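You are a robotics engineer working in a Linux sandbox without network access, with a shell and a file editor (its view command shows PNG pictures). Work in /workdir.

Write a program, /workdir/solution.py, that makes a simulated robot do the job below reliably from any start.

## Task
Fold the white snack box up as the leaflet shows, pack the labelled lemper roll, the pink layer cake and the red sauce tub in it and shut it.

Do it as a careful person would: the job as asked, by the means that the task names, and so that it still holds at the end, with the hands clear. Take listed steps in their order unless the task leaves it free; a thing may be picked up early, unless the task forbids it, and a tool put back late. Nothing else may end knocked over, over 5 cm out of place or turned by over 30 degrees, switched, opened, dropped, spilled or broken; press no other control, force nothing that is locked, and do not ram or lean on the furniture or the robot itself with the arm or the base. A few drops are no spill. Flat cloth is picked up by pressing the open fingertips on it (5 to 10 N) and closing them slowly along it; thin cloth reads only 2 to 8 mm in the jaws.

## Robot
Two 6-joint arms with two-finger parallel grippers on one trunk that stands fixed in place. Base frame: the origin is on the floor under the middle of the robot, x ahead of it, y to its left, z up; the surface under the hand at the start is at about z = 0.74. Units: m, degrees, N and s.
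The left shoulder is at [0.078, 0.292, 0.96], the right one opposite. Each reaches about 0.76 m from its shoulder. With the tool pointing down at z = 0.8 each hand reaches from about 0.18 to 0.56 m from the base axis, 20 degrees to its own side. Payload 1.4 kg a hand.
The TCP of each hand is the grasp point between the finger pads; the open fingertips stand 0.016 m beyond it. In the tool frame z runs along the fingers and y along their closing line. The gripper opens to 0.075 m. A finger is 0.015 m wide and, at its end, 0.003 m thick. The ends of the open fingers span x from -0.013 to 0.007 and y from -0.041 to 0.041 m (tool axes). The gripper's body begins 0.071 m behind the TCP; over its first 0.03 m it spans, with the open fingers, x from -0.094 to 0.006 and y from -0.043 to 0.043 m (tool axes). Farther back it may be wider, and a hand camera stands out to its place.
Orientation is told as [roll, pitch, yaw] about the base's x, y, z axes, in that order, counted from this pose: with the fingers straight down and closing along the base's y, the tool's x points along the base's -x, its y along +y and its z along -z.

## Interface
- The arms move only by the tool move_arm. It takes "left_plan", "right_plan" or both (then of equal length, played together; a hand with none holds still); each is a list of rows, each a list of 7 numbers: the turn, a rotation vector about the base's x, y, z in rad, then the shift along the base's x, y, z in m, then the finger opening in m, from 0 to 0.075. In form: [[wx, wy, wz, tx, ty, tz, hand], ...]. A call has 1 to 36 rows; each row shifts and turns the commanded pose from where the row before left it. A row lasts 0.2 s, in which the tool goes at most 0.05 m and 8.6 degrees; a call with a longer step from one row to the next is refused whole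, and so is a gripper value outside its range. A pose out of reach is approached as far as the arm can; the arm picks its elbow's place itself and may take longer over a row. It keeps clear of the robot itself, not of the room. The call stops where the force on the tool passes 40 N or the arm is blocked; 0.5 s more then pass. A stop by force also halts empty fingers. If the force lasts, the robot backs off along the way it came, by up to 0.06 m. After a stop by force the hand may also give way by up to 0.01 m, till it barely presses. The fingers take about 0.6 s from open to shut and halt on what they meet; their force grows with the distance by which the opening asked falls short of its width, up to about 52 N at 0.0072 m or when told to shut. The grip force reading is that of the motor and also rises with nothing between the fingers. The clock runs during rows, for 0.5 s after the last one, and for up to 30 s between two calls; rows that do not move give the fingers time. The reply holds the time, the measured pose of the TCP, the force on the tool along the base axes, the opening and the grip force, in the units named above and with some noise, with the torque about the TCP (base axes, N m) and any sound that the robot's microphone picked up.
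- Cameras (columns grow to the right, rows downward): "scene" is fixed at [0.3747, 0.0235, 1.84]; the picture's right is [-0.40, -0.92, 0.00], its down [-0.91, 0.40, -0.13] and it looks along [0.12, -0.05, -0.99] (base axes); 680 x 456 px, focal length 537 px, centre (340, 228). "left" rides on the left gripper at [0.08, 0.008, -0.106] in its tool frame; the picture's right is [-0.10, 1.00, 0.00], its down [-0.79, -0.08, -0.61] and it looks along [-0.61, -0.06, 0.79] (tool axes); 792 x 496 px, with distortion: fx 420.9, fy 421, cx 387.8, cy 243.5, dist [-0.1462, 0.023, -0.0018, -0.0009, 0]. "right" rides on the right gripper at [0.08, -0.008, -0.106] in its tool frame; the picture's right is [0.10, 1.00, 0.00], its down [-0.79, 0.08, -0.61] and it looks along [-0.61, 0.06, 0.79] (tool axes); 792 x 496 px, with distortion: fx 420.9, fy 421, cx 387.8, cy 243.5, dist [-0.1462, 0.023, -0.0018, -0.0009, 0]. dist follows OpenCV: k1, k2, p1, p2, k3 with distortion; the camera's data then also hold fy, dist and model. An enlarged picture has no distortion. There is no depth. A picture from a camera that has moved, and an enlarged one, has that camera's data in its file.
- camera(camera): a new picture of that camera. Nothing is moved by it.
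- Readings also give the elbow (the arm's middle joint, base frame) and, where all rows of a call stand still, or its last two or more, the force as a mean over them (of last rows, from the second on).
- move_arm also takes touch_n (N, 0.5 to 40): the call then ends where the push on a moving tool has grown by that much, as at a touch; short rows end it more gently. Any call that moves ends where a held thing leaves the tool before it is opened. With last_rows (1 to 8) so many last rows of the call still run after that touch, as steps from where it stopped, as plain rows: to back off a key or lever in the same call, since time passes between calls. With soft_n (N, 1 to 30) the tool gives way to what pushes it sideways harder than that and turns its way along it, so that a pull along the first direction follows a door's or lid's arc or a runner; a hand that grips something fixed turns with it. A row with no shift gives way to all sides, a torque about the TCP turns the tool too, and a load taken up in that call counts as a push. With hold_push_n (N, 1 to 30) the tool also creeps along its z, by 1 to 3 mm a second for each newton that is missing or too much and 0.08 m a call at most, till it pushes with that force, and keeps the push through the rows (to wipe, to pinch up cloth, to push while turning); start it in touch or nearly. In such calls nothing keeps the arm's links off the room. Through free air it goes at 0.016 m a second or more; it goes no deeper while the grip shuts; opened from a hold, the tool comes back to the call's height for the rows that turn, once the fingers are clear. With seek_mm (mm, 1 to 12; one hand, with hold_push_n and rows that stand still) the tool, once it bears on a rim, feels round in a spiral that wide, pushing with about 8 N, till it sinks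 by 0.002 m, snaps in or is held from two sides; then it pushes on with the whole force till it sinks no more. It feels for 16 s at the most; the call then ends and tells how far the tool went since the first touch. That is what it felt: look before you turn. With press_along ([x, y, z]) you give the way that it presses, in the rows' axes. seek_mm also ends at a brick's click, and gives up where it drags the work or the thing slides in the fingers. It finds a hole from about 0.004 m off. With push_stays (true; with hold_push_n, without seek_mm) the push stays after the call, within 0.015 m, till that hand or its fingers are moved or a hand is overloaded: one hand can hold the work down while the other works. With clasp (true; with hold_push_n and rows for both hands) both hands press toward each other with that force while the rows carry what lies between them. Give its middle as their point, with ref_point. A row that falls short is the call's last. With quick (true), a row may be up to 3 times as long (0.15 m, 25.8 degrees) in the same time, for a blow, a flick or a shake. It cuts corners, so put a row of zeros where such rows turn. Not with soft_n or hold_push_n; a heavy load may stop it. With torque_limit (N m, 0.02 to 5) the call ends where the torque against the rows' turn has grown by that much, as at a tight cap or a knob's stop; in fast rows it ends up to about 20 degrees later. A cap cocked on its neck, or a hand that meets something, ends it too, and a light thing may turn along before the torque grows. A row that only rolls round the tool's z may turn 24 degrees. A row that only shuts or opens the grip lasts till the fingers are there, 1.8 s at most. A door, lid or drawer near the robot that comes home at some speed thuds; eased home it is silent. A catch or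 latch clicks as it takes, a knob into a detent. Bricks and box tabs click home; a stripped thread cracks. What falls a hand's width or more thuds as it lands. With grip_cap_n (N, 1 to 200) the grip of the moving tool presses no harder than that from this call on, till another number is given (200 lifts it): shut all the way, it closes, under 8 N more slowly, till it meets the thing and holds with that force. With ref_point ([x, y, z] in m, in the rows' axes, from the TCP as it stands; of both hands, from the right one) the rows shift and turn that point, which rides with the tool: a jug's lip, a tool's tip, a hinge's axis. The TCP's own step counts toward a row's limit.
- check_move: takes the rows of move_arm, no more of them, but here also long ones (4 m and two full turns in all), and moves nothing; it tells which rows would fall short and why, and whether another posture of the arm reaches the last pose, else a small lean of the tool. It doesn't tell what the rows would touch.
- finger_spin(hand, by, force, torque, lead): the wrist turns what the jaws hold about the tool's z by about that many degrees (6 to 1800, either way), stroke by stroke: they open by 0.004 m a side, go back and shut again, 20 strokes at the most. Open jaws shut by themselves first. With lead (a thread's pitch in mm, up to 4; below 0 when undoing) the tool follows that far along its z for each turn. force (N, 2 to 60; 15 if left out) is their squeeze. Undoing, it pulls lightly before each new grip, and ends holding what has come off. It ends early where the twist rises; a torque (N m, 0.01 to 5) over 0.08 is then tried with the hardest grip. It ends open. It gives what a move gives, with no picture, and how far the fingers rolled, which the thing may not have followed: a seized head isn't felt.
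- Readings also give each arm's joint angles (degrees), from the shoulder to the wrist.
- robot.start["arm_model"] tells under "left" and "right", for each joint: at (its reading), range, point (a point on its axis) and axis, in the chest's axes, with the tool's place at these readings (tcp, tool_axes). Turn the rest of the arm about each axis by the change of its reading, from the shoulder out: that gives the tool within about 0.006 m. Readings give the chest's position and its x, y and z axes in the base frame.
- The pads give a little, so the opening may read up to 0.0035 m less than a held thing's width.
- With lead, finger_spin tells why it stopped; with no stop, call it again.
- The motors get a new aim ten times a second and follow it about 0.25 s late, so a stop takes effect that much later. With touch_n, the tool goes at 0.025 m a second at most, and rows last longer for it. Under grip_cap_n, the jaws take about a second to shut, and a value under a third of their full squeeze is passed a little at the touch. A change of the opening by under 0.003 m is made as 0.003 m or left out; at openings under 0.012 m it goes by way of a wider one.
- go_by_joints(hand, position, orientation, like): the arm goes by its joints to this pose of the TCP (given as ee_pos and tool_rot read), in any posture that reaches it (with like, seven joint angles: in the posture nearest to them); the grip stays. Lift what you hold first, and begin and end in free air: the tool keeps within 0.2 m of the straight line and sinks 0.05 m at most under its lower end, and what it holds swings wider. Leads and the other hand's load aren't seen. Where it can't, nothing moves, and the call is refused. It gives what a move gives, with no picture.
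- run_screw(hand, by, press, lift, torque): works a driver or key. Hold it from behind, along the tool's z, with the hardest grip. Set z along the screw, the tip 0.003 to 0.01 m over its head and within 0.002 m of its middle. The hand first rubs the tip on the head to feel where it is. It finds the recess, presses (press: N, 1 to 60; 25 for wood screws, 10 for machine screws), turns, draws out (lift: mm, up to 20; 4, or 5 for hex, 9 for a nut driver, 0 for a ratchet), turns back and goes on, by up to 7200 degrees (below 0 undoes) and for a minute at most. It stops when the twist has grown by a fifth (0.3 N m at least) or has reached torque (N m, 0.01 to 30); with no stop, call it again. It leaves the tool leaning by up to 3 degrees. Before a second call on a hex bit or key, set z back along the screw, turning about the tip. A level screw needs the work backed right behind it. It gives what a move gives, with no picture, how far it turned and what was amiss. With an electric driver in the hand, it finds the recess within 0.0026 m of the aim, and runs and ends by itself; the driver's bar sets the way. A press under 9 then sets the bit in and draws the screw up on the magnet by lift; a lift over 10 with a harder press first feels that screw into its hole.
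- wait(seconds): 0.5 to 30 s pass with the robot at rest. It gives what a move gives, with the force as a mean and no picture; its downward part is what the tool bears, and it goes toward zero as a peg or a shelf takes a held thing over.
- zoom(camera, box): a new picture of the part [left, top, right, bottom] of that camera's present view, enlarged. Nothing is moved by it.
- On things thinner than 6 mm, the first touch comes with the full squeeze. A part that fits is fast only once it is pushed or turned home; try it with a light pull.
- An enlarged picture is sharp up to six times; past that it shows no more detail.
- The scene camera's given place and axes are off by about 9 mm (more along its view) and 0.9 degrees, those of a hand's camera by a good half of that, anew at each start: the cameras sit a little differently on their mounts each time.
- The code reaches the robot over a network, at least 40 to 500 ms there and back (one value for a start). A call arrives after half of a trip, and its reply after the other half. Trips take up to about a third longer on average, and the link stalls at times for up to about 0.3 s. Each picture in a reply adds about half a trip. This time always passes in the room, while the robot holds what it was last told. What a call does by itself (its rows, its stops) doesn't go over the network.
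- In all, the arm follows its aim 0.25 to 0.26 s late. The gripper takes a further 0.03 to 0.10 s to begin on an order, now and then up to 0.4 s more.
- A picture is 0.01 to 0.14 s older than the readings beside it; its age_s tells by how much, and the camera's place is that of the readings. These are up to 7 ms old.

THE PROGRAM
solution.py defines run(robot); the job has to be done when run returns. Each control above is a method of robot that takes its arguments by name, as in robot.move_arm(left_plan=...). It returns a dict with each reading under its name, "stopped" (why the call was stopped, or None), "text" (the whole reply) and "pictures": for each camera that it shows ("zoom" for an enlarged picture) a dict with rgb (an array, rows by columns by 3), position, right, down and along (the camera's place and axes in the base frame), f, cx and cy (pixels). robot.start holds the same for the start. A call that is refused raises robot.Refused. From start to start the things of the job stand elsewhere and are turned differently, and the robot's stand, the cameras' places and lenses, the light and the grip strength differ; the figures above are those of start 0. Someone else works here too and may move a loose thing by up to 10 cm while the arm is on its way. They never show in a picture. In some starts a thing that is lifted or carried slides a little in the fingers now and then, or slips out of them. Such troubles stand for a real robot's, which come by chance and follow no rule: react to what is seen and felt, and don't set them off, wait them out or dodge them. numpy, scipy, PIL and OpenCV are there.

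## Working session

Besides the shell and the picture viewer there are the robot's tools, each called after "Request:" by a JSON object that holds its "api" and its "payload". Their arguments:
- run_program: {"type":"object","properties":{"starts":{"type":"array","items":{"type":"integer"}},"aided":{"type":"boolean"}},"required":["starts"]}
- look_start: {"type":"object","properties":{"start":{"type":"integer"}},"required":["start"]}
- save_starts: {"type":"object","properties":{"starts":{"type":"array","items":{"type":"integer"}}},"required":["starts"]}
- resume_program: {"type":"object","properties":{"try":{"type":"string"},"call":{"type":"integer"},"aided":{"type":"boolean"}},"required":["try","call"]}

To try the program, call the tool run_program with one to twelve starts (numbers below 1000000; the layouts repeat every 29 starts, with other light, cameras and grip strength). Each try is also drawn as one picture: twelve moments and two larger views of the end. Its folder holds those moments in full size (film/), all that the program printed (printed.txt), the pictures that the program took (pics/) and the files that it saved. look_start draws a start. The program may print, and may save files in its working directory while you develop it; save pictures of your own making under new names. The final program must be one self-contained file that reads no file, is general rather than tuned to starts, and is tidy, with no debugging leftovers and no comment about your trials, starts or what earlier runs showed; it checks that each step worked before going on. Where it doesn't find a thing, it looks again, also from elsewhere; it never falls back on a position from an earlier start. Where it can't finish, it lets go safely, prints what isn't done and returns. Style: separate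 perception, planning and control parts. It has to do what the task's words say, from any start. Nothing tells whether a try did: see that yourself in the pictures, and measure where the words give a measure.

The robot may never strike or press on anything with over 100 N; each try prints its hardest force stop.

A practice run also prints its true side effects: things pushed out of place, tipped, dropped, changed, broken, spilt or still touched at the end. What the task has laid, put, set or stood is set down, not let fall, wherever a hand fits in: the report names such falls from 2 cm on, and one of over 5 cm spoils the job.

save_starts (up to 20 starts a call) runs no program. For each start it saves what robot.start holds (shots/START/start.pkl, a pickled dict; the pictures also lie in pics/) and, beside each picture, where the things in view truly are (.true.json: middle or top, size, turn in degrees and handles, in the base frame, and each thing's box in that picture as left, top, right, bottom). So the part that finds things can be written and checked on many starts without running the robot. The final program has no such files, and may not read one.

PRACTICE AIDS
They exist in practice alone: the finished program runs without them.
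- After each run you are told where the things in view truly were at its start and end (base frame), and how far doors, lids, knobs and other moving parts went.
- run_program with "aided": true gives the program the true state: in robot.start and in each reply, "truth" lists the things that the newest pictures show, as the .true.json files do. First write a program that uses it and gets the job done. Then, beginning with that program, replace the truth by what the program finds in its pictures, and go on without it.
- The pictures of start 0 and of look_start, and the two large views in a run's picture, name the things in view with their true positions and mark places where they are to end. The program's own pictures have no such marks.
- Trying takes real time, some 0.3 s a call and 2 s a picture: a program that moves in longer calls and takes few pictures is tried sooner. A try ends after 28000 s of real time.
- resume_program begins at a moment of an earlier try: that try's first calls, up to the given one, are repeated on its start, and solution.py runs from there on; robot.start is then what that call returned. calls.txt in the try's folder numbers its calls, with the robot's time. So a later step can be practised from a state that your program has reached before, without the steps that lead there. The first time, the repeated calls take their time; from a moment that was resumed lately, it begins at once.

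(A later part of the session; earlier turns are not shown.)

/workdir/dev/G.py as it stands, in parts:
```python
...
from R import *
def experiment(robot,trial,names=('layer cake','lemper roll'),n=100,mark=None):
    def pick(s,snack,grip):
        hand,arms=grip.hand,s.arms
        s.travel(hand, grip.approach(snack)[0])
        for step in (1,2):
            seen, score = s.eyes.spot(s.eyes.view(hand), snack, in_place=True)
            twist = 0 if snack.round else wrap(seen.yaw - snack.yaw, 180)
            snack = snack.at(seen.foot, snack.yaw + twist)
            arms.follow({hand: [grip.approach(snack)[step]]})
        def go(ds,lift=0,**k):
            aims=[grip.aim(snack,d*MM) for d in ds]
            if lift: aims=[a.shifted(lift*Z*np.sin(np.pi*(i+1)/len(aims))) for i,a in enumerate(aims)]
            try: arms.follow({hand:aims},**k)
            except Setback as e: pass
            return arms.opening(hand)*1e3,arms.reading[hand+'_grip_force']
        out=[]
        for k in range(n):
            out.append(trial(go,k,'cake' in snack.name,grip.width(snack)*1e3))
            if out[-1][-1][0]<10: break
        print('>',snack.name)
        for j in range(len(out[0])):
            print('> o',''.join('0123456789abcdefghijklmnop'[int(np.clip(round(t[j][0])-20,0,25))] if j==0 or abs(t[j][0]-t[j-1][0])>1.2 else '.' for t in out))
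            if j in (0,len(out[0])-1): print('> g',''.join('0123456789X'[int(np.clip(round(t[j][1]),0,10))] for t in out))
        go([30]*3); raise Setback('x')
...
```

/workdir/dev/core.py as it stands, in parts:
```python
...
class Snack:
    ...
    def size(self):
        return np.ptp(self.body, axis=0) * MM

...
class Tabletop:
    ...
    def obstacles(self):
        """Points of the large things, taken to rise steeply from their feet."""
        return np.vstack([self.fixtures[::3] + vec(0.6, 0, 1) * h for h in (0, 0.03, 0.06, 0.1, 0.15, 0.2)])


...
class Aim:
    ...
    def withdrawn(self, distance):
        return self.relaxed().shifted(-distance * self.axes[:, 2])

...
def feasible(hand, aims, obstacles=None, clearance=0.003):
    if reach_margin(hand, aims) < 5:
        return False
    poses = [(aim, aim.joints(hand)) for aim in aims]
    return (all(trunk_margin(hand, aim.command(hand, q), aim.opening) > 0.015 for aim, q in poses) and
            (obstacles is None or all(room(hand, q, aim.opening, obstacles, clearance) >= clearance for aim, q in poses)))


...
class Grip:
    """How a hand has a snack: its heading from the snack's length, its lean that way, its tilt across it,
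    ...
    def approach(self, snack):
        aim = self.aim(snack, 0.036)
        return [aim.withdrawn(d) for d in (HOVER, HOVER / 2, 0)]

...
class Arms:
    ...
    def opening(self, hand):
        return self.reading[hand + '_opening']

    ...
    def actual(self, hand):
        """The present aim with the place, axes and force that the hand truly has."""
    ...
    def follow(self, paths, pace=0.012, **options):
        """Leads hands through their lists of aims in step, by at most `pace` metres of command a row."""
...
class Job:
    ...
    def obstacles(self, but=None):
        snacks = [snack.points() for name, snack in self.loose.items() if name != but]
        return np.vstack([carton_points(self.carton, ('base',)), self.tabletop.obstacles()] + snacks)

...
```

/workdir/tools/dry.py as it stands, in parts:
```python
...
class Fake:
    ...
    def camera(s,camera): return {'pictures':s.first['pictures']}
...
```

Request:
{"api": "run_program", "payload": {"starts": [66,95,124,153], "aided": true}}

```text
start 66: the program ran to its end; ended at 965 s after 661 calls; force stops 0; side effects: sb roll broken; sb cake broken; picture: runs/100_start66/film.png
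truly, at the start (base frame, m): white snack box middle [0.346, -0.155, 0.741], turned -89.0 degrees; labelled lemper roll middle [0.389, 0.161, 0.757], turned 149.0 degrees; white snack box inside top [0.35, -0.155, 0.743], turned -89.0 degrees; pink layer cake middle [0.448, 0.078, 0.751], turned -124.0 degrees; red sauce tub middle [0.282, -0.449, 0.753], turned -166.0 degrees; white snack box left front ear middle [0.251, -0.035, 0.741], turned to -0.0 degrees (shut 90.0, open 0.0); white snack box left wall top middle [0.343, 0.012, 0.741], turned to 0.0 degrees (shut 90.0, open 0.0); white snack box left inner wall middle [0.342, 0.047, 0.741], turned to 0.0 degrees (shut 90.0, open 0.0); white snack box left outer wall middle [0.344, -0.024, 0.741], turned to 0.0 degrees (shut 90.0, open 0.0); white snack box right outer wall middle [0.349, -0.286, 0.741], turned to 0.0 degrees (shut 90.0, open 0.0); white snack box right wall top middle [0.35, -0.322, 0.741], turned to 0.0 degrees (shut 90.0, open 0.0); white snack box right front ear middle [0.256, -0.279, 0.741], turned to -0.0 degrees (shut 90.0, open 0.0); white snack box right inner wall middle [0.35, -0.357, 0.741], turned to 0.0 degrees (shut 90.0, open 0.0); white snack box right back ear middle [0.441, -0.276, 0.741], turned to 0.0 degrees (shut 90.0, open 0.0); white snack box left back ear middle [0.437, -0.031, 0.741], turned to 0.0 degrees (shut 90.0, open 0.0); white snack box front wall middle [0.253, -0.157, 0.741], turned to 0.0 degrees (shut 90.0, open 0.0)
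truly, at the end (base frame, m): white snack box middle [0.346, -0.155, 0.741], turned -89.0 degrees; labelled lemper roll middle [0.388, 0.159, 0.757], turned 149.0 degrees; white snack box inside top [0.35, -0.155, 0.743], turned -89.0 degrees; pink layer cake middle [0.419, 0.096, 0.751], turned -123.0 degrees; red sauce tub middle [0.282, -0.449, 0.753], turned -166.0 degrees; white snack box right inner wall middle [0.35, -0.357, 0.741], turned to 0.0 degrees (shut 90.0, open 0.0); white snack box right wall top middle [0.35, -0.322, 0.741], turned to 0.0 degrees (shut 90.0, open 0.0); white snack box right front ear middle [0.256, -0.279, 0.741], turned to -0.0 degrees (shut 90.0, open 0.0); white snack box right outer wall middle [0.349, -0.286, 0.741], turned to 0.0 degrees (shut 90.0, open 0.0); white snack box right back ear middle [0.441, -0.276, 0.741], turned to 0.0 degrees (shut 90.0, open 0.0); white snack box front wall middle [0.253, -0.157, 0.741], turned to 0.0 degrees (shut 90.0, open 0.0); white snack box right lid wing middle [0.536, -0.263, 0.741], turned to 0.0 degrees (shut 90.0, open 0.0); white snack box back wall middle [0.44, -0.153, 0.741], turned to -0.0 degrees (shut 90.0, open 0.0); white snack box lid middle [0.533, -0.151, 0.741], turned to -0.0 degrees (shut 90.0, open 0.0); white snack box left inner wall middle [0.342, 0.047, 0.741], turned to 0.0 degrees (shut 90.0, open 0.0); white snack box left front ear middle [0.251, -0.035, 0.741], turned to -0.0 degrees (shut 90.0, open 0.0)
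truly, parts that move: white snack box left front ear turns from 90 (shut) to 0 (open) degrees: -0 at the start, -0 to -0 on the way, -0 at the end; white snack box left wall top turns from 90 (shut) to 0 (open) degrees: 0 at the start, 0 to 0 on the way, 0 at the end; white snack box left inner wall turns from 90 (shut) to 0 (open) degrees: 0 at the start, 0 to 0 on the way, 0 at the end; white snack box left outer wall turns from 90 (shut) to 0 (open) degrees: 0 at the start, 0 to 0 on the way, 0 at the end; white snack box right outer wall turns from 90 (shut) to 0 (open) degrees: 0 at the start, 0 to 0 on the way, 0 at the end; white snack box right wall top turns from 90 (shut) to 0 (open) degrees: 0 at the start, 0 to 0 on the way, 0 at the end; white snack box right front ear turns from 90 (shut) to 0 (open) degrees: -0 at the start, -0 to -0 on the way, -0 at the end; white snack box right inner wall turns from 90 (shut) to 0 (open) degrees: 0 at the start, 0 to 0 on the way, 0 at the end
ok | setbacks 0 | lid=-0.0

start 95: the program ran to its end; ended at 1306 s after 911 calls; force stops 0; side effects: sb roll broken; sb cake broken; picture: runs/100_start95/film.png
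truly, at the start (base frame, m): white snack box middle [0.346, -0.155, 0.741], turned -89.0 degrees; labelled lemper roll middle [0.389, 0.161, 0.757], turned 149.0 degrees; white snack box inside top [0.35, -0.155, 0.743], turned -89.0 degrees; pink layer cake middle [0.448, 0.078, 0.751], turned -124.0 degrees; red sauce tub middle [0.282, -0.449, 0.753], turned -166.0 degrees; white snack box left front ear middle [0.251, -0.035, 0.741], turned to -0.0 degrees (shut 90.0, open 0.0); white snack box left inner wall middle [0.342, 0.047, 0.741], turned to 0.0 degrees (shut 90.0, open 0.0); white snack box left wall top middle [0.343, 0.012, 0.741], turned to 0.0 degrees (shut 90.0, open 0.0); white snack box left outer wall middle [0.344, -0.024, 0.741], turned to 0.0 degrees (shut 90.0, open 0.0); white snack box right outer wall middle [0.349, -0.286, 0.741], turned to 0.0 degrees (shut 90.0, open 0.0); white snack box right wall top middle [0.35, -0.322, 0.741], turned to 0.0 degrees (shut 90.0, open 0.0); white snack box left back ear middle [0.437, -0.031, 0.741], turned to 0.0 degrees (shut 90.0, open 0.0); white snack box right front ear middle [0.256, -0.279, 0.741], turned to -0.0 degrees (shut 90.0, open 0.0); white snack box right inner wall middle [0.35, -0.357, 0.741], turned to 0.0 degrees (shut 90.0, open 0.0); white snack box front wall middle [0.253, -0.157, 0.741], turned to 0.0 degrees (shut 90.0, open 0.0); white snack box right back ear middle [0.441, -0.276, 0.741], turned to 0.0 degrees (shut 90.0, open 0.0)
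truly, at the end (base frame, m): white snack box middle [0.346, -0.155, 0.741], turned -89.0 degrees; labelled lemper roll middle [0.327, 0.139, 0.757], turned 147.0 degrees; white snack box inside top [0.35, -0.155, 0.743], turned -89.0 degrees; pink layer cake middle [0.44, 0.082, 0.751], turned -123.0 degrees; red sauce tub middle [0.282, -0.449, 0.753], turned -166.0 degrees; white snack box right inner wall middle [0.35, -0.357, 0.741], turned to 0.0 degrees (shut 90.0, open 0.0); white snack box right wall top middle [0.35, -0.322, 0.741], turned to 0.0 degrees (shut 90.0, open 0.0); white snack box right front ear middle [0.256, -0.279, 0.741], turned to -0.0 degrees (shut 90.0, open 0.0); white snack box right outer wall middle [0.349, -0.286, 0.741], turned to 0.0 degrees (shut 90.0, open 0.0); white snack box right back ear middle [0.441, -0.276, 0.741], turned to 0.0 degrees (shut 90.0, open 0.0); white snack box front wall middle [0.253, -0.157, 0.741], turned to 0.0 degrees (shut 90.0, open 0.0); white snack box right lid wing middle [0.536, -0.263, 0.741], turned to 0.0 degrees (shut 90.0, open 0.0); white snack box back wall middle [0.44, -0.153, 0.741], turned to -0.0 degrees (shut 90.0, open 0.0); white snack box lid middle [0.533, -0.151, 0.741], turned to -0.0 degrees (shut 90.0, open 0.0); white snack box left inner wall middle [0.342, 0.047, 0.741], turned to 0.0 degrees (shut 90.0, open 0.0); white snack box left front ear middle [0.251, -0.035, 0.741], turned to -0.0 degrees (shut 90.0, open 0.0)
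truly, parts that move: white snack box left front ear turns from 90 (shut) to 0 (open) degrees: -0 at the start, -0 to -0 on the way, -0 at the end; white snack box left inner wall turns from 90 (shut) to 0 (open) degrees: 0 at the start, 0 to 0 on the way, 0 at the end; white snack box left wall top turns from 90 (shut) to 0 (open) degrees: 0 at the start, 0 to 0 on the way, 0 at the end; white snack box left outer wall turns from 90 (shut) to 0 (open) degrees: 0 at the start, 0 to 0 on the way, 0 at the end; white snack box right outer wall turns from 90 (shut) to 0 (open) degrees: 0 at the start, 0 to 0 on the way, 0 at the end; white snack box right wall top turns from 90 (shut) to 0 (open) degrees: 0 at the start, 0 to 0 on the way, 0 at the end; white snack box left back ear turns from 90 (shut) to 0 (open) degrees: 0 at the start, 0 to 0 on the way, 0 at the end; white snack box right front ear turns from 90 (shut) to 0 (open) degrees: -0 at the start, -0 to -0 on the way, -0 at the end
ok | setbacks 0 | lid=-0.0

start 124: the program ran to its end; ended at 1204 s after 890 calls; force stops 0; side effects: sb roll broken; sb cake broken; picture: runs/100_start124/film.png
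truly, at the start (base frame, m): white snack box middle [0.346, -0.155, 0.741], turned -89.0 degrees; labelled lemper roll middle [0.389, 0.161, 0.757], turned 149.0 degrees; white snack box inside top [0.35, -0.155, 0.743], turned -89.0 degrees; pink layer cake middle [0.448, 0.078, 0.751], turned -124.0 degrees; red sauce tub middle [0.282, -0.449, 0.753], turned -166.0 degrees; white snack box right outer wall middle [0.349, -0.286, 0.741], turned to 0.0 degrees (shut 90.0, open 0.0); white snack box right wall top middle [0.35, -0.322, 0.741], turned to 0.0 degrees (shut 90.0, open 0.0); white snack box right front ear middle [0.256, -0.279, 0.741], turned to -0.0 degrees (shut 90.0, open 0.0); white snack box right back ear middle [0.442, -0.276, 0.741], turned to 0.0 degrees (shut 90.0, open 0.0); white snack box right inner wall middle [0.35, -0.357, 0.741], turned to 0.0 degrees (shut 90.0, open 0.0); white snack box front wall middle [0.253, -0.157, 0.741], turned to 0.0 degrees (shut 90.0, open 0.0); white snack box back wall middle [0.441, -0.153, 0.741], turned to -0.0 degrees (shut 90.0, open 0.0); white snack box right lid wing middle [0.536, -0.262, 0.741], turned to 0.0 degrees (shut 90.0, open 0.0); white snack box lid middle [0.533, -0.151, 0.741], turned to -0.0 degrees (shut 90.0, open 0.0); white snack box left outer wall middle [0.344, -0.024, 0.741], turned to 0.0 degrees (shut 90.0, open 0.0); white snack box left front ear middle [0.251, -0.034, 0.741], turned to -0.0 degrees (shut 90.0, open 0.0)
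truly, at the end (base frame, m): white snack box middle [0.346, -0.155, 0.741], turned -89.0 degrees; labelled lemper roll middle [0.386, 0.154, 0.757], turned 149.0 degrees; white snack box inside top [0.35, -0.155, 0.743], turned -89.0 degrees; pink layer cake middle [0.417, 0.098, 0.751], turned -124.0 degrees; red sauce tub middle [0.282, -0.449, 0.753], turned -166.0 degrees; white snack box right inner wall middle [0.35, -0.357, 0.741], turned to 0.0 degrees (shut 90.0, open 0.0); white snack box right wall top middle [0.35, -0.322, 0.741], turned to 0.0 degrees (shut 90.0, open 0.0); white snack box right front ear middle [0.256, -0.279, 0.741], turned to -0.0 degrees (shut 90.0, open 0.0); white snack box right outer wall middle [0.349, -0.286, 0.741], turned to 0.0 degrees (shut 90.0, open 0.0); white snack box right back ear middle [0.442, -0.276, 0.741], turned to 0.0 degrees (shut 90.0, open 0.0); white snack box front wall middle [0.253, -0.157, 0.741], turned to 0.0 degrees (shut 90.0, open 0.0); white snack box right lid wing middle [0.536, -0.262, 0.741], turned to 0.0 degrees (shut 90.0, open 0.0); white snack box back wall middle [0.441, -0.153, 0.741], turned to -0.0 degrees (shut 90.0, open 0.0); white snack box lid middle [0.533, -0.151, 0.741], turned to -0.0 degrees (shut 90.0, open 0.0); white snack box left inner wall middle [0.342, 0.047, 0.741], turned to 0.0 degrees (shut 90.0, open 0.0); white snack box left front ear middle [0.251, -0.034, 0.741], turned to -0.0 degrees (shut 90.0, open 0.0)
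truly, parts that move: white snack box right outer wall turns from 90 (shut) to 0 (open) degrees: 0 at the start, 0 to 0 on the way, 0 at the end; white snack box right wall top turns from 90 (shut) to 0 (open) degrees: 0 at the start, 0 to 0 on the way, 0 at the end; white snack box right front ear turns from 90 (shut) to 0 (open) degrees: -0 at the start, -0 to -0 on the way, -0 at the end; white snack box right back ear turns from 90 (shut) to 0 (open) degrees: 0 at the start, 0 to 0 on the way, 0 at the end; white snack box right inner wall turns from 90 (shut) to 0 (open) degrees: 0 at the start, 0 to 0 on the way, 0 at the end; white snack box front wall turns from 90 (shut) to 0 (open) degrees: 0 at the start, 0 to 0 on the way, 0 at the end; white snack box back wall turns from 90 (shut) to 0 (open) degrees: -0 at the start, -0 to -0 on the way, -0 at the end; white snack box right lid wing turns from 90 (shut) to 0 (open) degrees: 0 at the start, 0 to 0 on the way, 0 at the end
ok | setbacks 0 | lid=-0.0

start 153: the program ran to its end; ended at 1236 s after 871 calls; force stops 0; side effects: sb roll broken; sb cake broken; picture: runs/100_start153/film.png
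truly, at the start (base frame, m): white snack box middle [0.346, -0.155, 0.741], turned -89.0 degrees; labelled lemper roll middle [0.389, 0.161, 0.757], turned 149.0 degrees; white snack box inside top [0.35, -0.155, 0.743], turned -89.0 degrees; pink layer cake middle [0.448, 0.078, 0.751], turned -124.0 degrees; red sauce tub middle [0.282, -0.449, 0.753], turned -166.0 degrees; white snack box right outer wall middle [0.349, -0.286, 0.741], turned to 0.0 degrees (shut 90.0, open 0.0); white snack box right wall top middle [0.35, -0.322, 0.741], turned to 0.0 degrees (shut 90.0, open 0.0); white snack box right inner wall middle [0.35, -0.357, 0.741], turned to 0.0 degrees (shut 90.0, open 0.0); white snack box right front ear middle [0.256, -0.279, 0.741], turned to -0.0 degrees (shut 90.0, open 0.0); white snack box right back ear middle [0.441, -0.276, 0.741], turned to 0.0 degrees (shut 90.0, open 0.0); white snack box left front ear middle [0.251, -0.035, 0.741], turned to -0.0 degrees (shut 90.0, open 0.0); white snack box left wall top middle [0.343, 0.012, 0.741], turned to 0.0 degrees (shut 90.0, open 0.0); white snack box left inner wall middle [0.342, 0.047, 0.741], turned to 0.0 degrees (shut 90.0, open 0.0); white snack box left outer wall middle [0.344, -0.024, 0.741], turned to 0.0 degrees (shut 90.0, open 0.0); white snack box front wall middle [0.253, -0.157, 0.741], turned to 0.0 degrees (shut 90.0, open 0.0); white snack box back wall middle [0.44, -0.153, 0.741], turned to -0.0 degrees (shut 90.0, open 0.0)
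truly, at the end (base frame, m): white snack box middle [0.346, -0.155, 0.741], turned -89.0 degrees; labelled lemper roll middle [0.384, 0.147, 0.757], turned 150.0 degrees; white snack box inside top [0.35, -0.155, 0.743], turned -89.0 degrees; pink layer cake middle [0.412, 0.101, 0.751], turned -124.0 degrees; red sauce tub middle [0.282, -0.449, 0.753], turned -166.0 degrees; white snack box right inner wall middle [0.35, -0.357, 0.741], turned to 0.0 degrees (shut 90.0, open 0.0); white snack box right wall top middle [0.35, -0.322, 0.741], turned to 0.0 degrees (shut 90.0, open 0.0); white snack box right front ear middle [0.256, -0.279, 0.741], turned to -0.0 degrees (shut 90.0, open 0.0); white snack box right outer wall middle [0.349, -0.286, 0.741], turned to 0.0 degrees (shut 90.0, open 0.0); white snack box right back ear middle [0.441, -0.276, 0.741], turned to 0.0 degrees (shut 90.0, open 0.0); white snack box front wall middle [0.253, -0.157, 0.741], turned to 0.0 degrees (shut 90.0, open 0.0); white snack box right lid wing middle [0.536, -0.263, 0.741], turned to 0.0 degrees (shut 90.0, open 0.0); white snack box back wall middle [0.44, -0.153, 0.741], turned to -0.0 degrees (shut 90.0, open 0.0); white snack box lid middle [0.533, -0.151, 0.741], turned to -0.0 degrees (shut 90.0, open 0.0); white snack box left inner wall middle [0.342, 0.047, 0.741], turned to 0.0 degrees (shut 90.0, open 0.0); white snack box left front ear middle [0.251, -0.035, 0.741], turned to -0.0 degrees (shut 90.0, open 0.0)
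truly, parts that move: white snack box right outer wall turns from 90 (shut) to 0 (open) degrees: 0 at the start, 0 to 0 on the way, 0 at the end; white snack box right wall top turns from 90 (shut) to 0 (open) degrees: 0 at the start, 0 to 0 on the way, 0 at the end; white snack box right inner wall turns from 90 (shut) to 0 (open) degrees: 0 at the start, 0 to 0 on the way, 0 at the end; white snack box right front ear turns from 90 (shut) to 0 (open) degrees: -0 at the start, -0 to -0 on the way, -0 at the end; white snack box right back ear turns from 90 (shut) to 0 (open) degrees: 0 at the start, 0 to 0 on the way, 0 at the end; white snack box left front ear turns from 90 (shut) to 0 (open) degrees: -0 at the start, -0 to -0 on the way, -0 at the end; white snack box left wall top turns from 90 (shut) to 0 (open) degrees: 0 at the start, 0 to 0 on the way, 0 at the end; white snack box left inner wall turns from 90 (shut) to 0 (open) degrees: 0 at the start, 0 to 0 on the way, 0 at the end
ok | setbacks 0 | lid=-0.0
```

```bash
cd /workdir; for d in runs/100_*; do echo $d; grep -h "^>" $d/log.txt; grep -c NOTE $d/log.txt; done
```

```text
runs/100_start124
> layer cake
> o aaaaaaaaaaaaaaaaaaaaaaaaaaaaaaaaaaaaaaaaaaaaaaaaaaaaaaaaaaaaaaaaaaaaaaaaaaaaaaaaaaaaaaaaaaaaaaaaaaaaaaaaaaaaaaaaaaaaaaaaaaaaaa9877
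> g 2322222222222322212222222222211231122122232232222222222220181212213223222232222222221216121212232222232222112121221221221112700012
> o .....c.........c..............c..c........................b......b..................b..................b..b......................6
> o ...............a..................................................................................................................
> g 2222212222113222222212221232222222221222222222222322223320221222212222322222222222232222321222222223222121212222211221222122000001
> lemper roll
> o 6666655555555444444444444444444444444444444444444444444444444444444444444444444444444444444444444444444444444444444444444444444444
> g 2012002221110221232132212311021122011221112231111220211101111001111011132312203131211211111113221210111332212222012221112011121101
> o ......3....3.....2..22.......2.....2..2..2..2.......2......22.....2...22.2....2.2..2........2.....2..2.22...2.22........2..2..2...
> o ..................................2..........................2.........................2..........................................
> g 2113003221210333342222231212122312211011123412131222212222113123211111123323333132213323332123231223323182222321232212112221220332
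55
runs/100_start153
> layer cake
> o aaaaaaaaaaaaaaaaaaaaa988888888888888877776666666666666666666666666666666666666666666666666666666555444444444322100000000000000000
> g 312221213232222122200022221221220222002202222322233222233222222223223322212222113211111211112210010123111210000000000000000000000
> o ........8.............6....7..............5.54....4........5...5....4...............................32...2.2........0.....0..0..0
> o ................................7............................................................................................0...
> g 222222213222222121200022323222112120002202323321223222222322212233223222212222222112121312113210000123111310000000000000000000000
> lemper roll
> o 6655555544444444444322222222222222222222222222222222222222222222111100000000000000000000000000000000000000000000000000000000000000
> g 1010103011231112110002321121212031121223112212211132221122223110111024212121222002122201211223000210213202233222223222222223210329
> o ..........2..........0....0...0....0..0....0........00..0.00....0.....0.0.....0......0...0...0........0...0.00...0.0.....0........
> o ...............2...........................2...................................00.....0............................0..............
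> g 1010123043221132230002221223242321121124232023213132321221211200121021313132222232322321222111000300212203323222323023312243330122
39
runs/100_start66
> layer cake
> o aaaa998777777777777666666666665555544443333222222222222222221111111111110000000000000000000000000000000000000000000000000000000000
> g 3300100202113122320233242242201201014202110442142142100100102545444410105422010521521011052520225444550525252525252115111422011200
> o ............5...5...4..4..4.........2......11..1..1..........0000000....00.....0..0......0.0....000000.0.0.0.0.0.0...0...0........
> o ............8...8.................................................................................................................
> g 2300100101100211020232242242202203024001100442252142210122101444444412205422210523521101052420225544440525252525252215212521111010
> lemper roll
> o 6554433221000000000000000000000000000000000000000000000000000000
> g 0000010000000202330110220223233233233333223223010330011020021103
> o ...............000.......0000.0000..000000000...................
> o .................0..............................................
> g 0002010000000302200100210322323223122233123233000200011030022102
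24
runs/100_start95
> layer cake
> o aaaa987765555433333322221000000000000000000000000000000000000000000000000000000000000000000000000000000000000000000000000000000000
> g 2200000001000033333002100021001000200021401111510031005251525253252525251525252425424252525242525252524252525252524252525251252525
> o ..............12221.....................0.....0...................................................................................
> o ..................................................................................................................................
> g 1200000002200033333002100010001110101032301110421221105242525152152525252414252625525252525252425252525252525251525252515251252525
> lemper roll
> o 6666555555543222221100000000000000000000000000000000000000000000000000000000000000000000000000000000000000000000000000000000000000
> g 2220031121000101003010110000000310201103233433233433333323424334322344332323332433333333243333324232323324443320003332343323343334
> o ........2..............................000000000000000000000000000000000000000000000000000000000000000000000000...0000000000000000
> o ........5..............................0..........................................................................................
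> g 1320031002000202103010211000000310302000333333323333333323333333333333332333333333323333323423333343333332323320103333343233333432
76
```

```bash
cd /workdir
python3 - <<'E'
s=open('/workdir/dev/G.py').read()
s=s.replace("n=100,mark=None):","n=100,mark=None,long=False):").replace("        hand,arms=grip.hand,s.arms\n","""        hand,arms=grip.hand,s.arms
        if long: grip=next(g for g in (Grip(hand,h,l) for l in (0,15,30) for h in (90,270)) if feasible(hand,g.approach(snack),s.obstacles(but=snack.name)))
""").replace("        out=[]\n","        out=[]; go.s,go.grip,go.snack=s,grip,snack\n")
open('/workdir/dev/G.py','w').write(s)
E
cat > solution.py <<'E'
import sys,os; sys.path.insert(0,'/workdir/dev')
from G import *
mode={66:'clip',95:'LS',124:'C',153:'LC'}[int(os.getcwd().split('start')[-1])]
D={}
def clip(go,k,cake,w):
    s,grip,snack=go.s,go.grip,go.snack; A,h=s.arms,grip.hand; d=(-1.5,-2,-2.5,-3)[k%4]*(1 if cake else 1.4)
    go([12]*2,grip_cap_n=200); go([5.5]*2); go([2]*2); go([5.5]*2)
    up=lambda d,z:grip.aim(snack,d*MM).withdrawn(z)
    top=0.028 if cake else 0.038
    A.follow({h:[up(5.5,top),up(d,top),up(d,top)]})
    try: A.follow({h:[up(d,0).but(force=-2*Z)]},pace=0.002,grip_cap_n=(200,3,1.5)[k//4%3])
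    except Setback: pass
    o=lambda:'%.1f/%.1f'%(A.opening(h)*1e3,A.reading[h+'_grip_force'])
    print('= ask %.1f lag %.1f F%.1f'%(w+d,A.lag(h)[2]*1e3,A.actual(h).force[2]),o(),end='')
    try: A.follow({h:[up(d,0.02)]},pace=0.005)
    except Setback: pass
    t=[x for x in s.eyes.robot.camera(camera=h)['truth'] if snack.name in x['name']]
    print(' up',o(),t and ('z%.0f'%((t[0]['centre'][2]-TABLE-snack.size[2]/2)*1e3),t[0].get('tilt')))
    try: A.follow({h:[up(d,0).but(force=-1*Z)]},pace=0.005)
    except Setback: pass
    return (go([12]*2,grip_cap_n=200),)
def trial(go,k,cake,w):
    off=w-32
    if mode=='LS':
        go([15]*3); c=go([-75]*8,grip_cap_n=1.5); e=go([-75]*6,lift=0.008,grip_cap_n=1.0)
        return (c[0]-off,c[1]),(e[0]-off,e[1])
    if k==0: go([12]*3); go([6]*3); D['d']=-2.5 if mode=='LC' else -1.3 if cake else -1.8
    d=D['d']
    go([d+8,d+3.9],grip_cap_n=200); c=go([d],grip_cap_n=1.5 if mode=='LC' else 1.0); e=go([d]*6,lift=0.008)
    if max(c[1],e[1])<0.4: D['d']-=0.5
    return (32+d,c[1]),(c[0]-off,c[1]),(e[0]-off,e[1])
def run(robot): experiment(robot,clip if mode=='clip' else trial,n=12 if mode=='clip' else 130,long=mode[0]=='L')
E
```

```text
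(no output)
```

Request:
{"api": "run_program", "payload": {"starts": [66,95,124,153]}}

```text
start 66: the program ran to its end; ended at 56 s after 44 calls; force stops 0; side effects: none; picture: runs/101_start66/film.png
truly, at the start (base frame, m): white snack box middle [0.346, -0.155, 0.741], turned -89.0 degrees; labelled lemper roll middle [0.389, 0.161, 0.757], turned 149.0 degrees; white snack box inside top [0.35, -0.155, 0.743], turned -89.0 degrees; pink layer cake middle [0.448, 0.078, 0.751], turned -124.0 degrees; red sauce tub middle [0.282, -0.449, 0.753], turned -166.0 degrees; white snack box left front ear middle [0.251, -0.035, 0.741], turned to -0.0 degrees (shut 90.0, open 0.0); white snack box left wall top middle [0.343, 0.012, 0.741], turned to 0.0 degrees (shut 90.0, open 0.0); white snack box left inner wall middle [0.342, 0.047, 0.741], turned to 0.0 degrees (shut 90.0, open 0.0); white snack box left outer wall middle [0.344, -0.024, 0.741], turned to 0.0 degrees (shut 90.0, open 0.0); white snack box right outer wall middle [0.349, -0.286, 0.741], turned to 0.0 degrees (shut 90.0, open 0.0); white snack box right wall top middle [0.35, -0.322, 0.741], turned to 0.0 degrees (shut 90.0, open 0.0); white snack box right front ear middle [0.256, -0.279, 0.741], turned to -0.0 degrees (shut 90.0, open 0.0); white snack box right inner wall middle [0.35, -0.357, 0.741], turned to 0.0 degrees (shut 90.0, open 0.0); white snack box right back ear middle [0.441, -0.276, 0.741], turned to 0.0 degrees (shut 90.0, open 0.0); white snack box left back ear middle [0.437, -0.031, 0.741], turned to 0.0 degrees (shut 90.0, open 0.0); white snack box front wall middle [0.253, -0.157, 0.741], turned to 0.0 degrees (shut 90.0, open 0.0)
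truly, at the end (base frame, m): white snack box middle [0.346, -0.155, 0.741], turned -89.0 degrees; labelled lemper roll middle [0.389, 0.161, 0.757], turned 149.0 degrees; white snack box inside top [0.35, -0.155, 0.743], turned -89.0 degrees; pink layer cake middle [0.446, 0.078, 0.751], turned -123.0 degrees; red sauce tub middle [0.282, -0.449, 0.753], turned -166.0 degrees; white snack box left inner wall middle [0.342, 0.047, 0.741], turned to 0.0 degrees (shut 90.0, open 0.0); white snack box left back ear middle [0.437, -0.031, 0.741], turned to 0.0 degrees (shut 90.0, open 0.0); white snack box left wall top middle [0.343, 0.012, 0.741], turned to 0.0 degrees (shut 90.0, open 0.0); white snack box left outer wall middle [0.344, -0.024, 0.741], turned to 0.0 degrees (shut 90.0, open 0.0); white snack box left lid wing middle [0.531, -0.04, 0.741], turned to 0.0 degrees (shut 90.0, open 0.0); white snack box right inner wall middle [0.35, -0.357, 0.741], turned to 0.0 degrees (shut 90.0, open 0.0); white snack box left front ear middle [0.251, -0.035, 0.741], turned to -0.0 degrees (shut 90.0, open 0.0); white snack box right wall top middle [0.35, -0.322, 0.741], turned to 0.0 degrees (shut 90.0, open 0.0); white snack box right front ear middle [0.256, -0.279, 0.741], turned to -0.0 degrees (shut 90.0, open 0.0); white snack box back wall middle [0.44, -0.153, 0.741], turned to -0.0 degrees (shut 90.0, open 0.0); white snack box right outer wall middle [0.349, -0.286, 0.741], turned to 0.0 degrees (shut 90.0, open 0.0)
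truly, parts that move: white snack box left front ear turns from 90 (shut) to 0 (open) degrees: -0 at the start, -0 to -0 on the way, -0 at the end; white snack box left wall top turns from 90 (shut) to 0 (open) degrees: 0 at the start, 0 to 0 on the way, 0 at the end; white snack box left inner wall turns from 90 (shut) to 0 (open) degrees: 0 at the start, 0 to 0 on the way, 0 at the end; white snack box left outer wall turns from 90 (shut) to 0 (open) degrees: 0 at the start, 0 to 0 on the way, 0 at the end; white snack box right outer wall turns from 90 (shut) to 0 (open) degrees: 0 at the start, 0 to 0 on the way, 0 at the end; white snack box right wall top turns from 90 (shut) to 0 (open) degrees: 0 at the start, 0 to 0 on the way, 0 at the end; white snack box right front ear turns from 90 (shut) to 0 (open) degrees: -0 at the start, -0 to -0 on the way, -0 at the end; white snack box right inner wall turns from 90 (shut) to 0 (open) degrees: 0 at the start, 0 to 0 on the way, 0 at the end
FAILED in 1 lay the blank out at call 42: KeyError('truth') | setbacks 0 |

start 95: the program ran to its end; ended at 1338 s after 622 calls; force stops 0; side effects: sb roll broken; picture: runs/101_start95/film.png
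truly, at the start (base frame, m): white snack box middle [0.346, -0.155, 0.741], turned -89.0 degrees; labelled lemper roll middle [0.389, 0.161, 0.757], turned 149.0 degrees; white snack box inside top [0.35, -0.155, 0.743], turned -89.0 degrees; pink layer cake middle [0.448, 0.078, 0.751], turned -124.0 degrees; red sauce tub middle [0.282, -0.449, 0.753], turned -166.0 degrees; white snack box left front ear middle [0.251, -0.035, 0.741], turned to -0.0 degrees (shut 90.0, open 0.0); white snack box left inner wall middle [0.342, 0.047, 0.741], turned to 0.0 degrees (shut 90.0, open 0.0); white snack box left wall top middle [0.343, 0.012, 0.741], turned to 0.0 degrees (shut 90.0, open 0.0); white snack box left outer wall middle [0.344, -0.024, 0.741], turned to 0.0 degrees (shut 90.0, open 0.0); white snack box right outer wall middle [0.349, -0.286, 0.741], turned to 0.0 degrees (shut 90.0, open 0.0); white snack box right wall top middle [0.35, -0.322, 0.741], turned to 0.0 degrees (shut 90.0, open 0.0); white snack box left back ear middle [0.437, -0.031, 0.741], turned to 0.0 degrees (shut 90.0, open 0.0); white snack box right front ear middle [0.256, -0.279, 0.741], turned to -0.0 degrees (shut 90.0, open 0.0); white snack box right inner wall middle [0.35, -0.357, 0.741], turned to 0.0 degrees (shut 90.0, open 0.0); white snack box front wall middle [0.253, -0.157, 0.741], turned to 0.0 degrees (shut 90.0, open 0.0); white snack box right back ear middle [0.441, -0.276, 0.741], turned to 0.0 degrees (shut 90.0, open 0.0)
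truly, at the end (base frame, m): white snack box middle [0.346, -0.155, 0.741], turned -89.0 degrees; labelled lemper roll middle [0.409, 0.186, 0.757], turned 170.0 degrees; white snack box inside top [0.35, -0.155, 0.743], turned -89.0 degrees; pink layer cake middle [0.457, 0.091, 0.751], turned -124.0 degrees; red sauce tub middle [0.282, -0.449, 0.753], turned -166.0 degrees; white snack box right inner wall middle [0.35, -0.357, 0.741], turned to 0.0 degrees (shut 90.0, open 0.0); white snack box right wall top middle [0.35, -0.322, 0.741], turned to 0.0 degrees (shut 90.0, open 0.0); white snack box right front ear middle [0.256, -0.279, 0.741], turned to -0.0 degrees (shut 90.0, open 0.0); white snack box right outer wall middle [0.349, -0.286, 0.741], turned to 0.0 degrees (shut 90.0, open 0.0); white snack box right back ear middle [0.441, -0.276, 0.741], turned to 0.0 degrees (shut 90.0, open 0.0); white snack box front wall middle [0.253, -0.157, 0.741], turned to 0.0 degrees (shut 90.0, open 0.0); white snack box right lid wing middle [0.536, -0.263, 0.741], turned to 0.0 degrees (shut 90.0, open 0.0); white snack box back wall middle [0.44, -0.153, 0.741], turned to -0.0 degrees (shut 90.0, open 0.0); white snack box lid middle [0.533, -0.151, 0.741], turned to -0.0 degrees (shut 90.0, open 0.0); white snack box left inner wall middle [0.342, 0.047, 0.741], turned to 0.0 degrees (shut 90.0, open 0.0); white snack box left front ear middle [0.251, -0.035, 0.741], turned to -0.0 degrees (shut 90.0, open 0.0)
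truly, parts that move: white snack box left front ear turns from 90 (shut) to 0 (open) degrees: -0 at the start, -0 to -0 on the way, -0 at the end; white snack box left inner wall turns from 90 (shut) to 0 (open) degrees: 0 at the start, 0 to 0 on the way, 0 at the end; white snack box left wall top turns from 90 (shut) to 0 (open) degrees: 0 at the start, 0 to 0 on the way, 0 at the end; white snack box left outer wall turns from 90 (shut) to 0 (open) degrees: 0 at the start, 0 to 0 on the way, 0 at the end; white snack box right outer wall turns from 90 (shut) to 0 (open) degrees: 0 at the start, 0 to 0 on the way, 0 at the end; white snack box right wall top turns from 90 (shut) to 0 (open) degrees: 0 at the start, 0 to 0 on the way, 0 at the end; white snack box left back ear turns from 90 (shut) to 0 (open) degrees: 0 at the start, 0 to 0 on the way, 0 at the end; white snack box right front ear turns from 90 (shut) to 0 (open) degrees: -0 at the start, -0 to -0 on the way, -0 at the end
ok | setbacks 0 |

start 124: the program ran to its end; ended at 1188 s after 870 calls; force stops 0; side effects: sb cake broken; picture: runs/101_start124/film.png
truly, at the start (base frame, m): white snack box middle [0.346, -0.155, 0.741], turned -89.0 degrees; labelled lemper roll middle [0.389, 0.161, 0.757], turned 149.0 degrees; white snack box inside top [0.35, -0.155, 0.743], turned -89.0 degrees; pink layer cake middle [0.448, 0.078, 0.751], turned -124.0 degrees; red sauce tub middle [0.282, -0.449, 0.753], turned -166.0 degrees; white snack box right outer wall middle [0.349, -0.286, 0.741], turned to 0.0 degrees (shut 90.0, open 0.0); white snack box right wall top middle [0.35, -0.322, 0.741], turned to 0.0 degrees (shut 90.0, open 0.0); white snack box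 right front ear middle [0.256, -0.279, 0.741], turned to -0.0 degrees (shut 90.0, open 0.0); white snack box right back ear middle [0.442, -0.276, 0.741], turned to 0.0 degrees (shut 90.0, open 0.0); white snack box right inner wall middle [0.35, -0.357, 0.741], turned to 0.0 degrees (shut 90.0, open 0.0); white snack box front wall middle [0.253, -0.157, 0.741], turned to 0.0 degrees (shut 90.0, open 0.0); white snack box back wall middle [0.441, -0.153, 0.741], turned to -0.0 degrees (shut 90.0, open 0.0); white snack box right lid wing middle [0.536, -0.262, 0.741], turned to 0.0 degrees (shut 90.0, open 0.0); white snack box lid middle [0.533, -0.151, 0.741], turned to -0.0 degrees (shut 90.0, open 0.0); white snack box left outer wall middle [0.344, -0.024, 0.741], turned to 0.0 degrees (shut 90.0, open 0.0); white snack box left front ear middle [0.251, -0.034, 0.741], turned to -0.0 degrees (shut 90.0, open 0.0)
truly, at the end (base frame, m): white snack box middle [0.346, -0.155, 0.741], turned -89.0 degrees; labelled lemper roll middle [0.391, 0.162, 0.757], turned 149.0 degrees; white snack box inside top [0.35, -0.155, 0.743], turned -89.0 degrees; pink layer cake middle [0.421, 0.097, 0.751], turned -123.0 degrees; red sauce tub middle [0.282, -0.449, 0.753], turned -166.0 degrees; white snack box right inner wall middle [0.35, -0.357, 0.741], turned to 0.0 degrees (shut 90.0, open 0.0); white snack box right wall top middle [0.35, -0.322, 0.741], turned to 0.0 degrees (shut 90.0, open 0.0); white snack box right front ear middle [0.256, -0.279, 0.741], turned to -0.0 degrees (shut 90.0, open 0.0); white snack box right outer wall middle [0.349, -0.286, 0.741], turned to 0.0 degrees (shut 90.0, open 0.0); white snack box right back ear middle [0.442, -0.276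, 0.741], turned to 0.0 degrees (shut 90.0, open 0.0); white snack box front wall middle [0.253, -0.157, 0.741], turned to 0.0 degrees (shut 90.0, open 0.0); white snack box right lid wing middle [0.536, -0.262, 0.741], turned to 0.0 degrees (shut 90.0, open 0.0); white snack box back wall middle [0.441, -0.153, 0.741], turned to -0.0 degrees (shut 90.0, open 0.0); white snack box lid middle [0.533, -0.151, 0.741], turned to -0.0 degrees (shut 90.0, open 0.0); white snack box left inner wall middle [0.342, 0.047, 0.741], turned to 0.0 degrees (shut 90.0, open 0.0); white snack box left front ear middle [0.251, -0.034, 0.741], turned to -0.0 degrees (shut 90.0, open 0.0)
truly, parts that move: white snack box right outer wall turns from 90 (shut) to 0 (open) degrees: 0 at the start, 0 to 0 on the way, 0 at the end; white snack box right wall top turns from 90 (shut) to 0 (open) degrees: 0 at the start, 0 to 0 on the way, 0 at the end; white snack box right front ear turns from 90 (shut) to 0 (open) degrees: -0 at the start, -0 to -0 on the way, -0 at the end; white snack box right back ear turns from 90 (shut) to 0 (open) degrees: 0 at the start, 0 to 0 on the way, 0 at the end; white snack box right inner wall turns from 90 (shut) to 0 (open) degrees: 0 at the start, 0 to 0 on the way, 0 at the end; white snack box front wall turns from 90 (shut) to 0 (open) degrees: 0 at the start, 0 to 0 on the way, 0 at the end; white snack box back wall turns from 90 (shut) to 0 (open) degrees: -0 at the start, -0 to -0 on the way, -0 at the end; white snack box right lid wing turns from 90 (shut) to 0 (open) degrees: 0 at the start, 0 to 0 on the way, 0 at the end
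ok | setbacks 0 |

start 153: the program ran to its end; ended at 1303 s after 986 calls; force stops 0; side effects: none; picture: runs/101_start153/film.png
truly, at the start (base frame, m): white snack box middle [0.346, -0.155, 0.741], turned -89.0 degrees; labelled lemper roll middle [0.389, 0.161, 0.757], turned 149.0 degrees; white snack box inside top [0.35, -0.155, 0.743], turned -89.0 degrees; pink layer cake middle [0.448, 0.078, 0.751], turned -124.0 degrees; red sauce tub middle [0.282, -0.449, 0.753], turned -166.0 degrees; white snack box right outer wall middle [0.349, -0.286, 0.741], turned to 0.0 degrees (shut 90.0, open 0.0); white snack box right wall top middle [0.35, -0.322, 0.741], turned to 0.0 degrees (shut 90.0, open 0.0); white snack box right inner wall middle [0.35, -0.357, 0.741], turned to 0.0 degrees (shut 90.0, open 0.0); white snack box right front ear middle [0.256, -0.279, 0.741], turned to -0.0 degrees (shut 90.0, open 0.0); white snack box right back ear middle [0.441, -0.276, 0.741], turned to 0.0 degrees (shut 90.0, open 0.0); white snack box left front ear middle [0.251, -0.035, 0.741], turned to -0.0 degrees (shut 90.0, open 0.0); white snack box left wall top middle [0.343, 0.012, 0.741], turned to 0.0 degrees (shut 90.0, open 0.0); white snack box left inner wall middle [0.342, 0.047, 0.741], turned to 0.0 degrees (shut 90.0, open 0.0); white snack box left outer wall middle [0.344, -0.024, 0.741], turned to 0.0 degrees (shut 90.0, open 0.0); white snack box front wall middle [0.253, -0.157, 0.741], turned to 0.0 degrees (shut 90.0, open 0.0); white snack box back wall middle [0.44, -0.153, 0.741], turned to -0.0 degrees (shut 90.0, open 0.0)
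truly, at the end (base frame, m): white snack box middle [0.346, -0.155, 0.741], turned -89.0 degrees; labelled lemper roll middle [0.4, 0.156, 0.757], turned 150.0 degrees; white snack box inside top [0.35, -0.155, 0.743], turned -89.0 degrees; pink layer cake middle [0.448, 0.082, 0.751], turned -123.0 degrees; red sauce tub middle [0.282, -0.449, 0.753], turned -166.0 degrees; white snack box right inner wall middle [0.35, -0.357, 0.741], turned to 0.0 degrees (shut 90.0, open 0.0); white snack box right wall top middle [0.35, -0.322, 0.741], turned to 0.0 degrees (shut 90.0, open 0.0); white snack box right front ear middle [0.256, -0.279, 0.741], turned to -0.0 degrees (shut 90.0, open 0.0); white snack box right outer wall middle [0.349, -0.286, 0.741], turned to 0.0 degrees (shut 90.0, open 0.0); white snack box right back ear middle [0.441, -0.276, 0.741], turned to 0.0 degrees (shut 90.0, open 0.0); white snack box front wall middle [0.253, -0.157, 0.741], turned to 0.0 degrees (shut 90.0, open 0.0); white snack box right lid wing middle [0.536, -0.263, 0.741], turned to 0.0 degrees (shut 90.0, open 0.0); white snack box back wall middle [0.44, -0.153, 0.741], turned to -0.0 degrees (shut 90.0, open 0.0); white snack box lid middle [0.533, -0.151, 0.741], turned to -0.0 degrees (shut 90.0, open 0.0); white snack box left inner wall middle [0.342, 0.047, 0.741], turned to 0.0 degrees (shut 90.0, open 0.0); white snack box left front ear middle [0.251, -0.035, 0.741], turned to -0.0 degrees (shut 90.0, open 0.0)
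truly, parts that move: white snack box right outer wall turns from 90 (shut) to 0 (open) degrees: 0 at the start, 0 to 0 on the way, 0 at the end; white snack box right wall top turns from 90 (shut) to 0 (open) degrees: 0 at the start, 0 to 0 on the way, 0 at the end; white snack box right inner wall turns from 90 (shut) to 0 (open) degrees: 0 at the start, 0 to 0 on the way, 0 at the end; white snack box right front ear turns from 90 (shut) to 0 (open) degrees: -0 at the start, -0 to -0 on the way, -0 at the end; white snack box right back ear turns from 90 (shut) to 0 (open) degrees: 0 at the start, 0 to 0 on the way, 0 at the end; white snack box left front ear turns from 90 (shut) to 0 (open) degrees: -0 at the start, -0 to -0 on the way, -0 at the end; white snack box left wall top turns from 90 (shut) to 0 (open) degrees: 0 at the start, 0 to 0 on the way, 0 at the end; white snack box left inner wall turns from 90 (shut) to 0 (open) degrees: 0 at the start, 0 to 0 on the way, 0 at the end
ok | setbacks 0 |
```

```bash
cd /workdir; grep -h -E "= ask|!!" runs/101_start66/log.txt | cut -c1-150; for d in runs/101_start{95,124,153}; do echo $d; grep -h "^>" $d/log.txt; grep -c NOTE $d/log.txt; done
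```

```text
= ask 30.5 lag 10.8 F-6.8 31.1/0.1!! clip:17 < pick:21 < move:2081 < move_aside:2113 < park:2106 < persist:30 < lay_out:34 KeyError('truth')
runs/101_start95
> layer cake
> o 6b9a999a999999999999a9a9a999996cb95999c79966999b9999999999989a99999999a999a9999a99c66999999999a99999999999999a99663999569599699698
> g 2222112322212122223221232212123133422123133212221112221112211312122123222132212221222211123231221222222322212331335221421322312311
> o ..................................................................................................................................
> g 2211211112122201111221212212113131312322013242123213131112121212121122131121112213232111121111121132122212131133335221432322311211
> lemper roll
> o 9668657667666666696658300002330302020300000000000000000000000
> g 1322332232323233312242572332212122512212322212243422221222220
> o .......................0.....0.0.0...........................
> g 2221332222223232212231572223132223522123322222242322221122220
0
runs/101_start124
> layer cake
> o bbbbbbbbbbaa9998888888888888888888888888888888888888888888888888888887777766666666666666666666666666666666666666666666666666666666
> g 2121221010000002222221222210222111222212721212122222222222132203221002010021221322112111212112100000221421222211011111211111111112
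> o .......99.......7...........7.........7....7.7..7......7.......7.....6..8......5........5......7.....4.3..........................
> o ..............................................................6.........5......................54......6..........................
> g 0212220100001002322222220122221122222122322212022212122222222322220002012022211221011211221001022010121222222211121111111211111111
> lemper roll
> o aaaaaaaaaaaaaaaaaaaaaaaaaaaaaaaaaaaaaaaaaaaaaaaaaaaaaaaaaaaaaaaaaaa999999999999999999999999999999999999999998888888888888888888888
> g 1112111111211211011121211111221211111103111111110011111133111122100210110220210121211222112211112112120111302112212121111021311122
> o ..........c..c.............c.......cc.....c..cc..........c.....c....7....7....77..77....7.77......7....7......66..7.77.6..7.7.6...
> o ......................................................................................................7...........................
> g 1221321131211120211113112132121321123220212141311213312132221322000100110210312321222132232211222331322121203213221222333222322132
35
runs/101_start153
> layer cake
> o aaaaaaaaaaaaaaaaaaaaaaaaaaaaaaaaaaaaaaaaaaaaaaaaaaaaaaaaaaaaaaaaaaaaaaaaaaaaaaaaaaaaaaaaaaaaaaaaaaaaaaaaaaaaaaaaaaaaaaaaaaaaaaaaaa
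> g 2221211222212221122222223212211221212312253222233221221112213321222212323111122122212112212131222321212262212232212232222111122230
> o .............b..b...............b.........b.....b..b.............b.....b......bb..............bb.........bb..b.b..b8..b...........
> o .........................................a.........8...........................a..........................8...........9...........
> g 2210133322111210011222121112211111112212113113223012221122111111122121122211111111222012111111221111211211201222212221221010222211
> lemper roll
> o aaaaaaaaaaaaaaaaaaaaaaaaaaaaaaaaaaaaaaaaaaaaaaaaaaaaaaaaaaaaaaaaaaaaaaaaaaaaaaaaaaaaaaaaaaaaaaaaaaaaaaaaaaaaaaaaaaaaaaaaaaaaaaaaaa
> g 1111111105011116101111101111110110501212111111111112011011111101111110101110111111111121211011111122100111011111010101100000111111
> o .........................................7.......8......8.....................................8............8.7...7................
> o .........................................a...................................................................a...a................
> g 1111111111111111111110211101011313122121121131210113131120111102203111112131133012111331111321131112111112113101112012411101011111
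151
```

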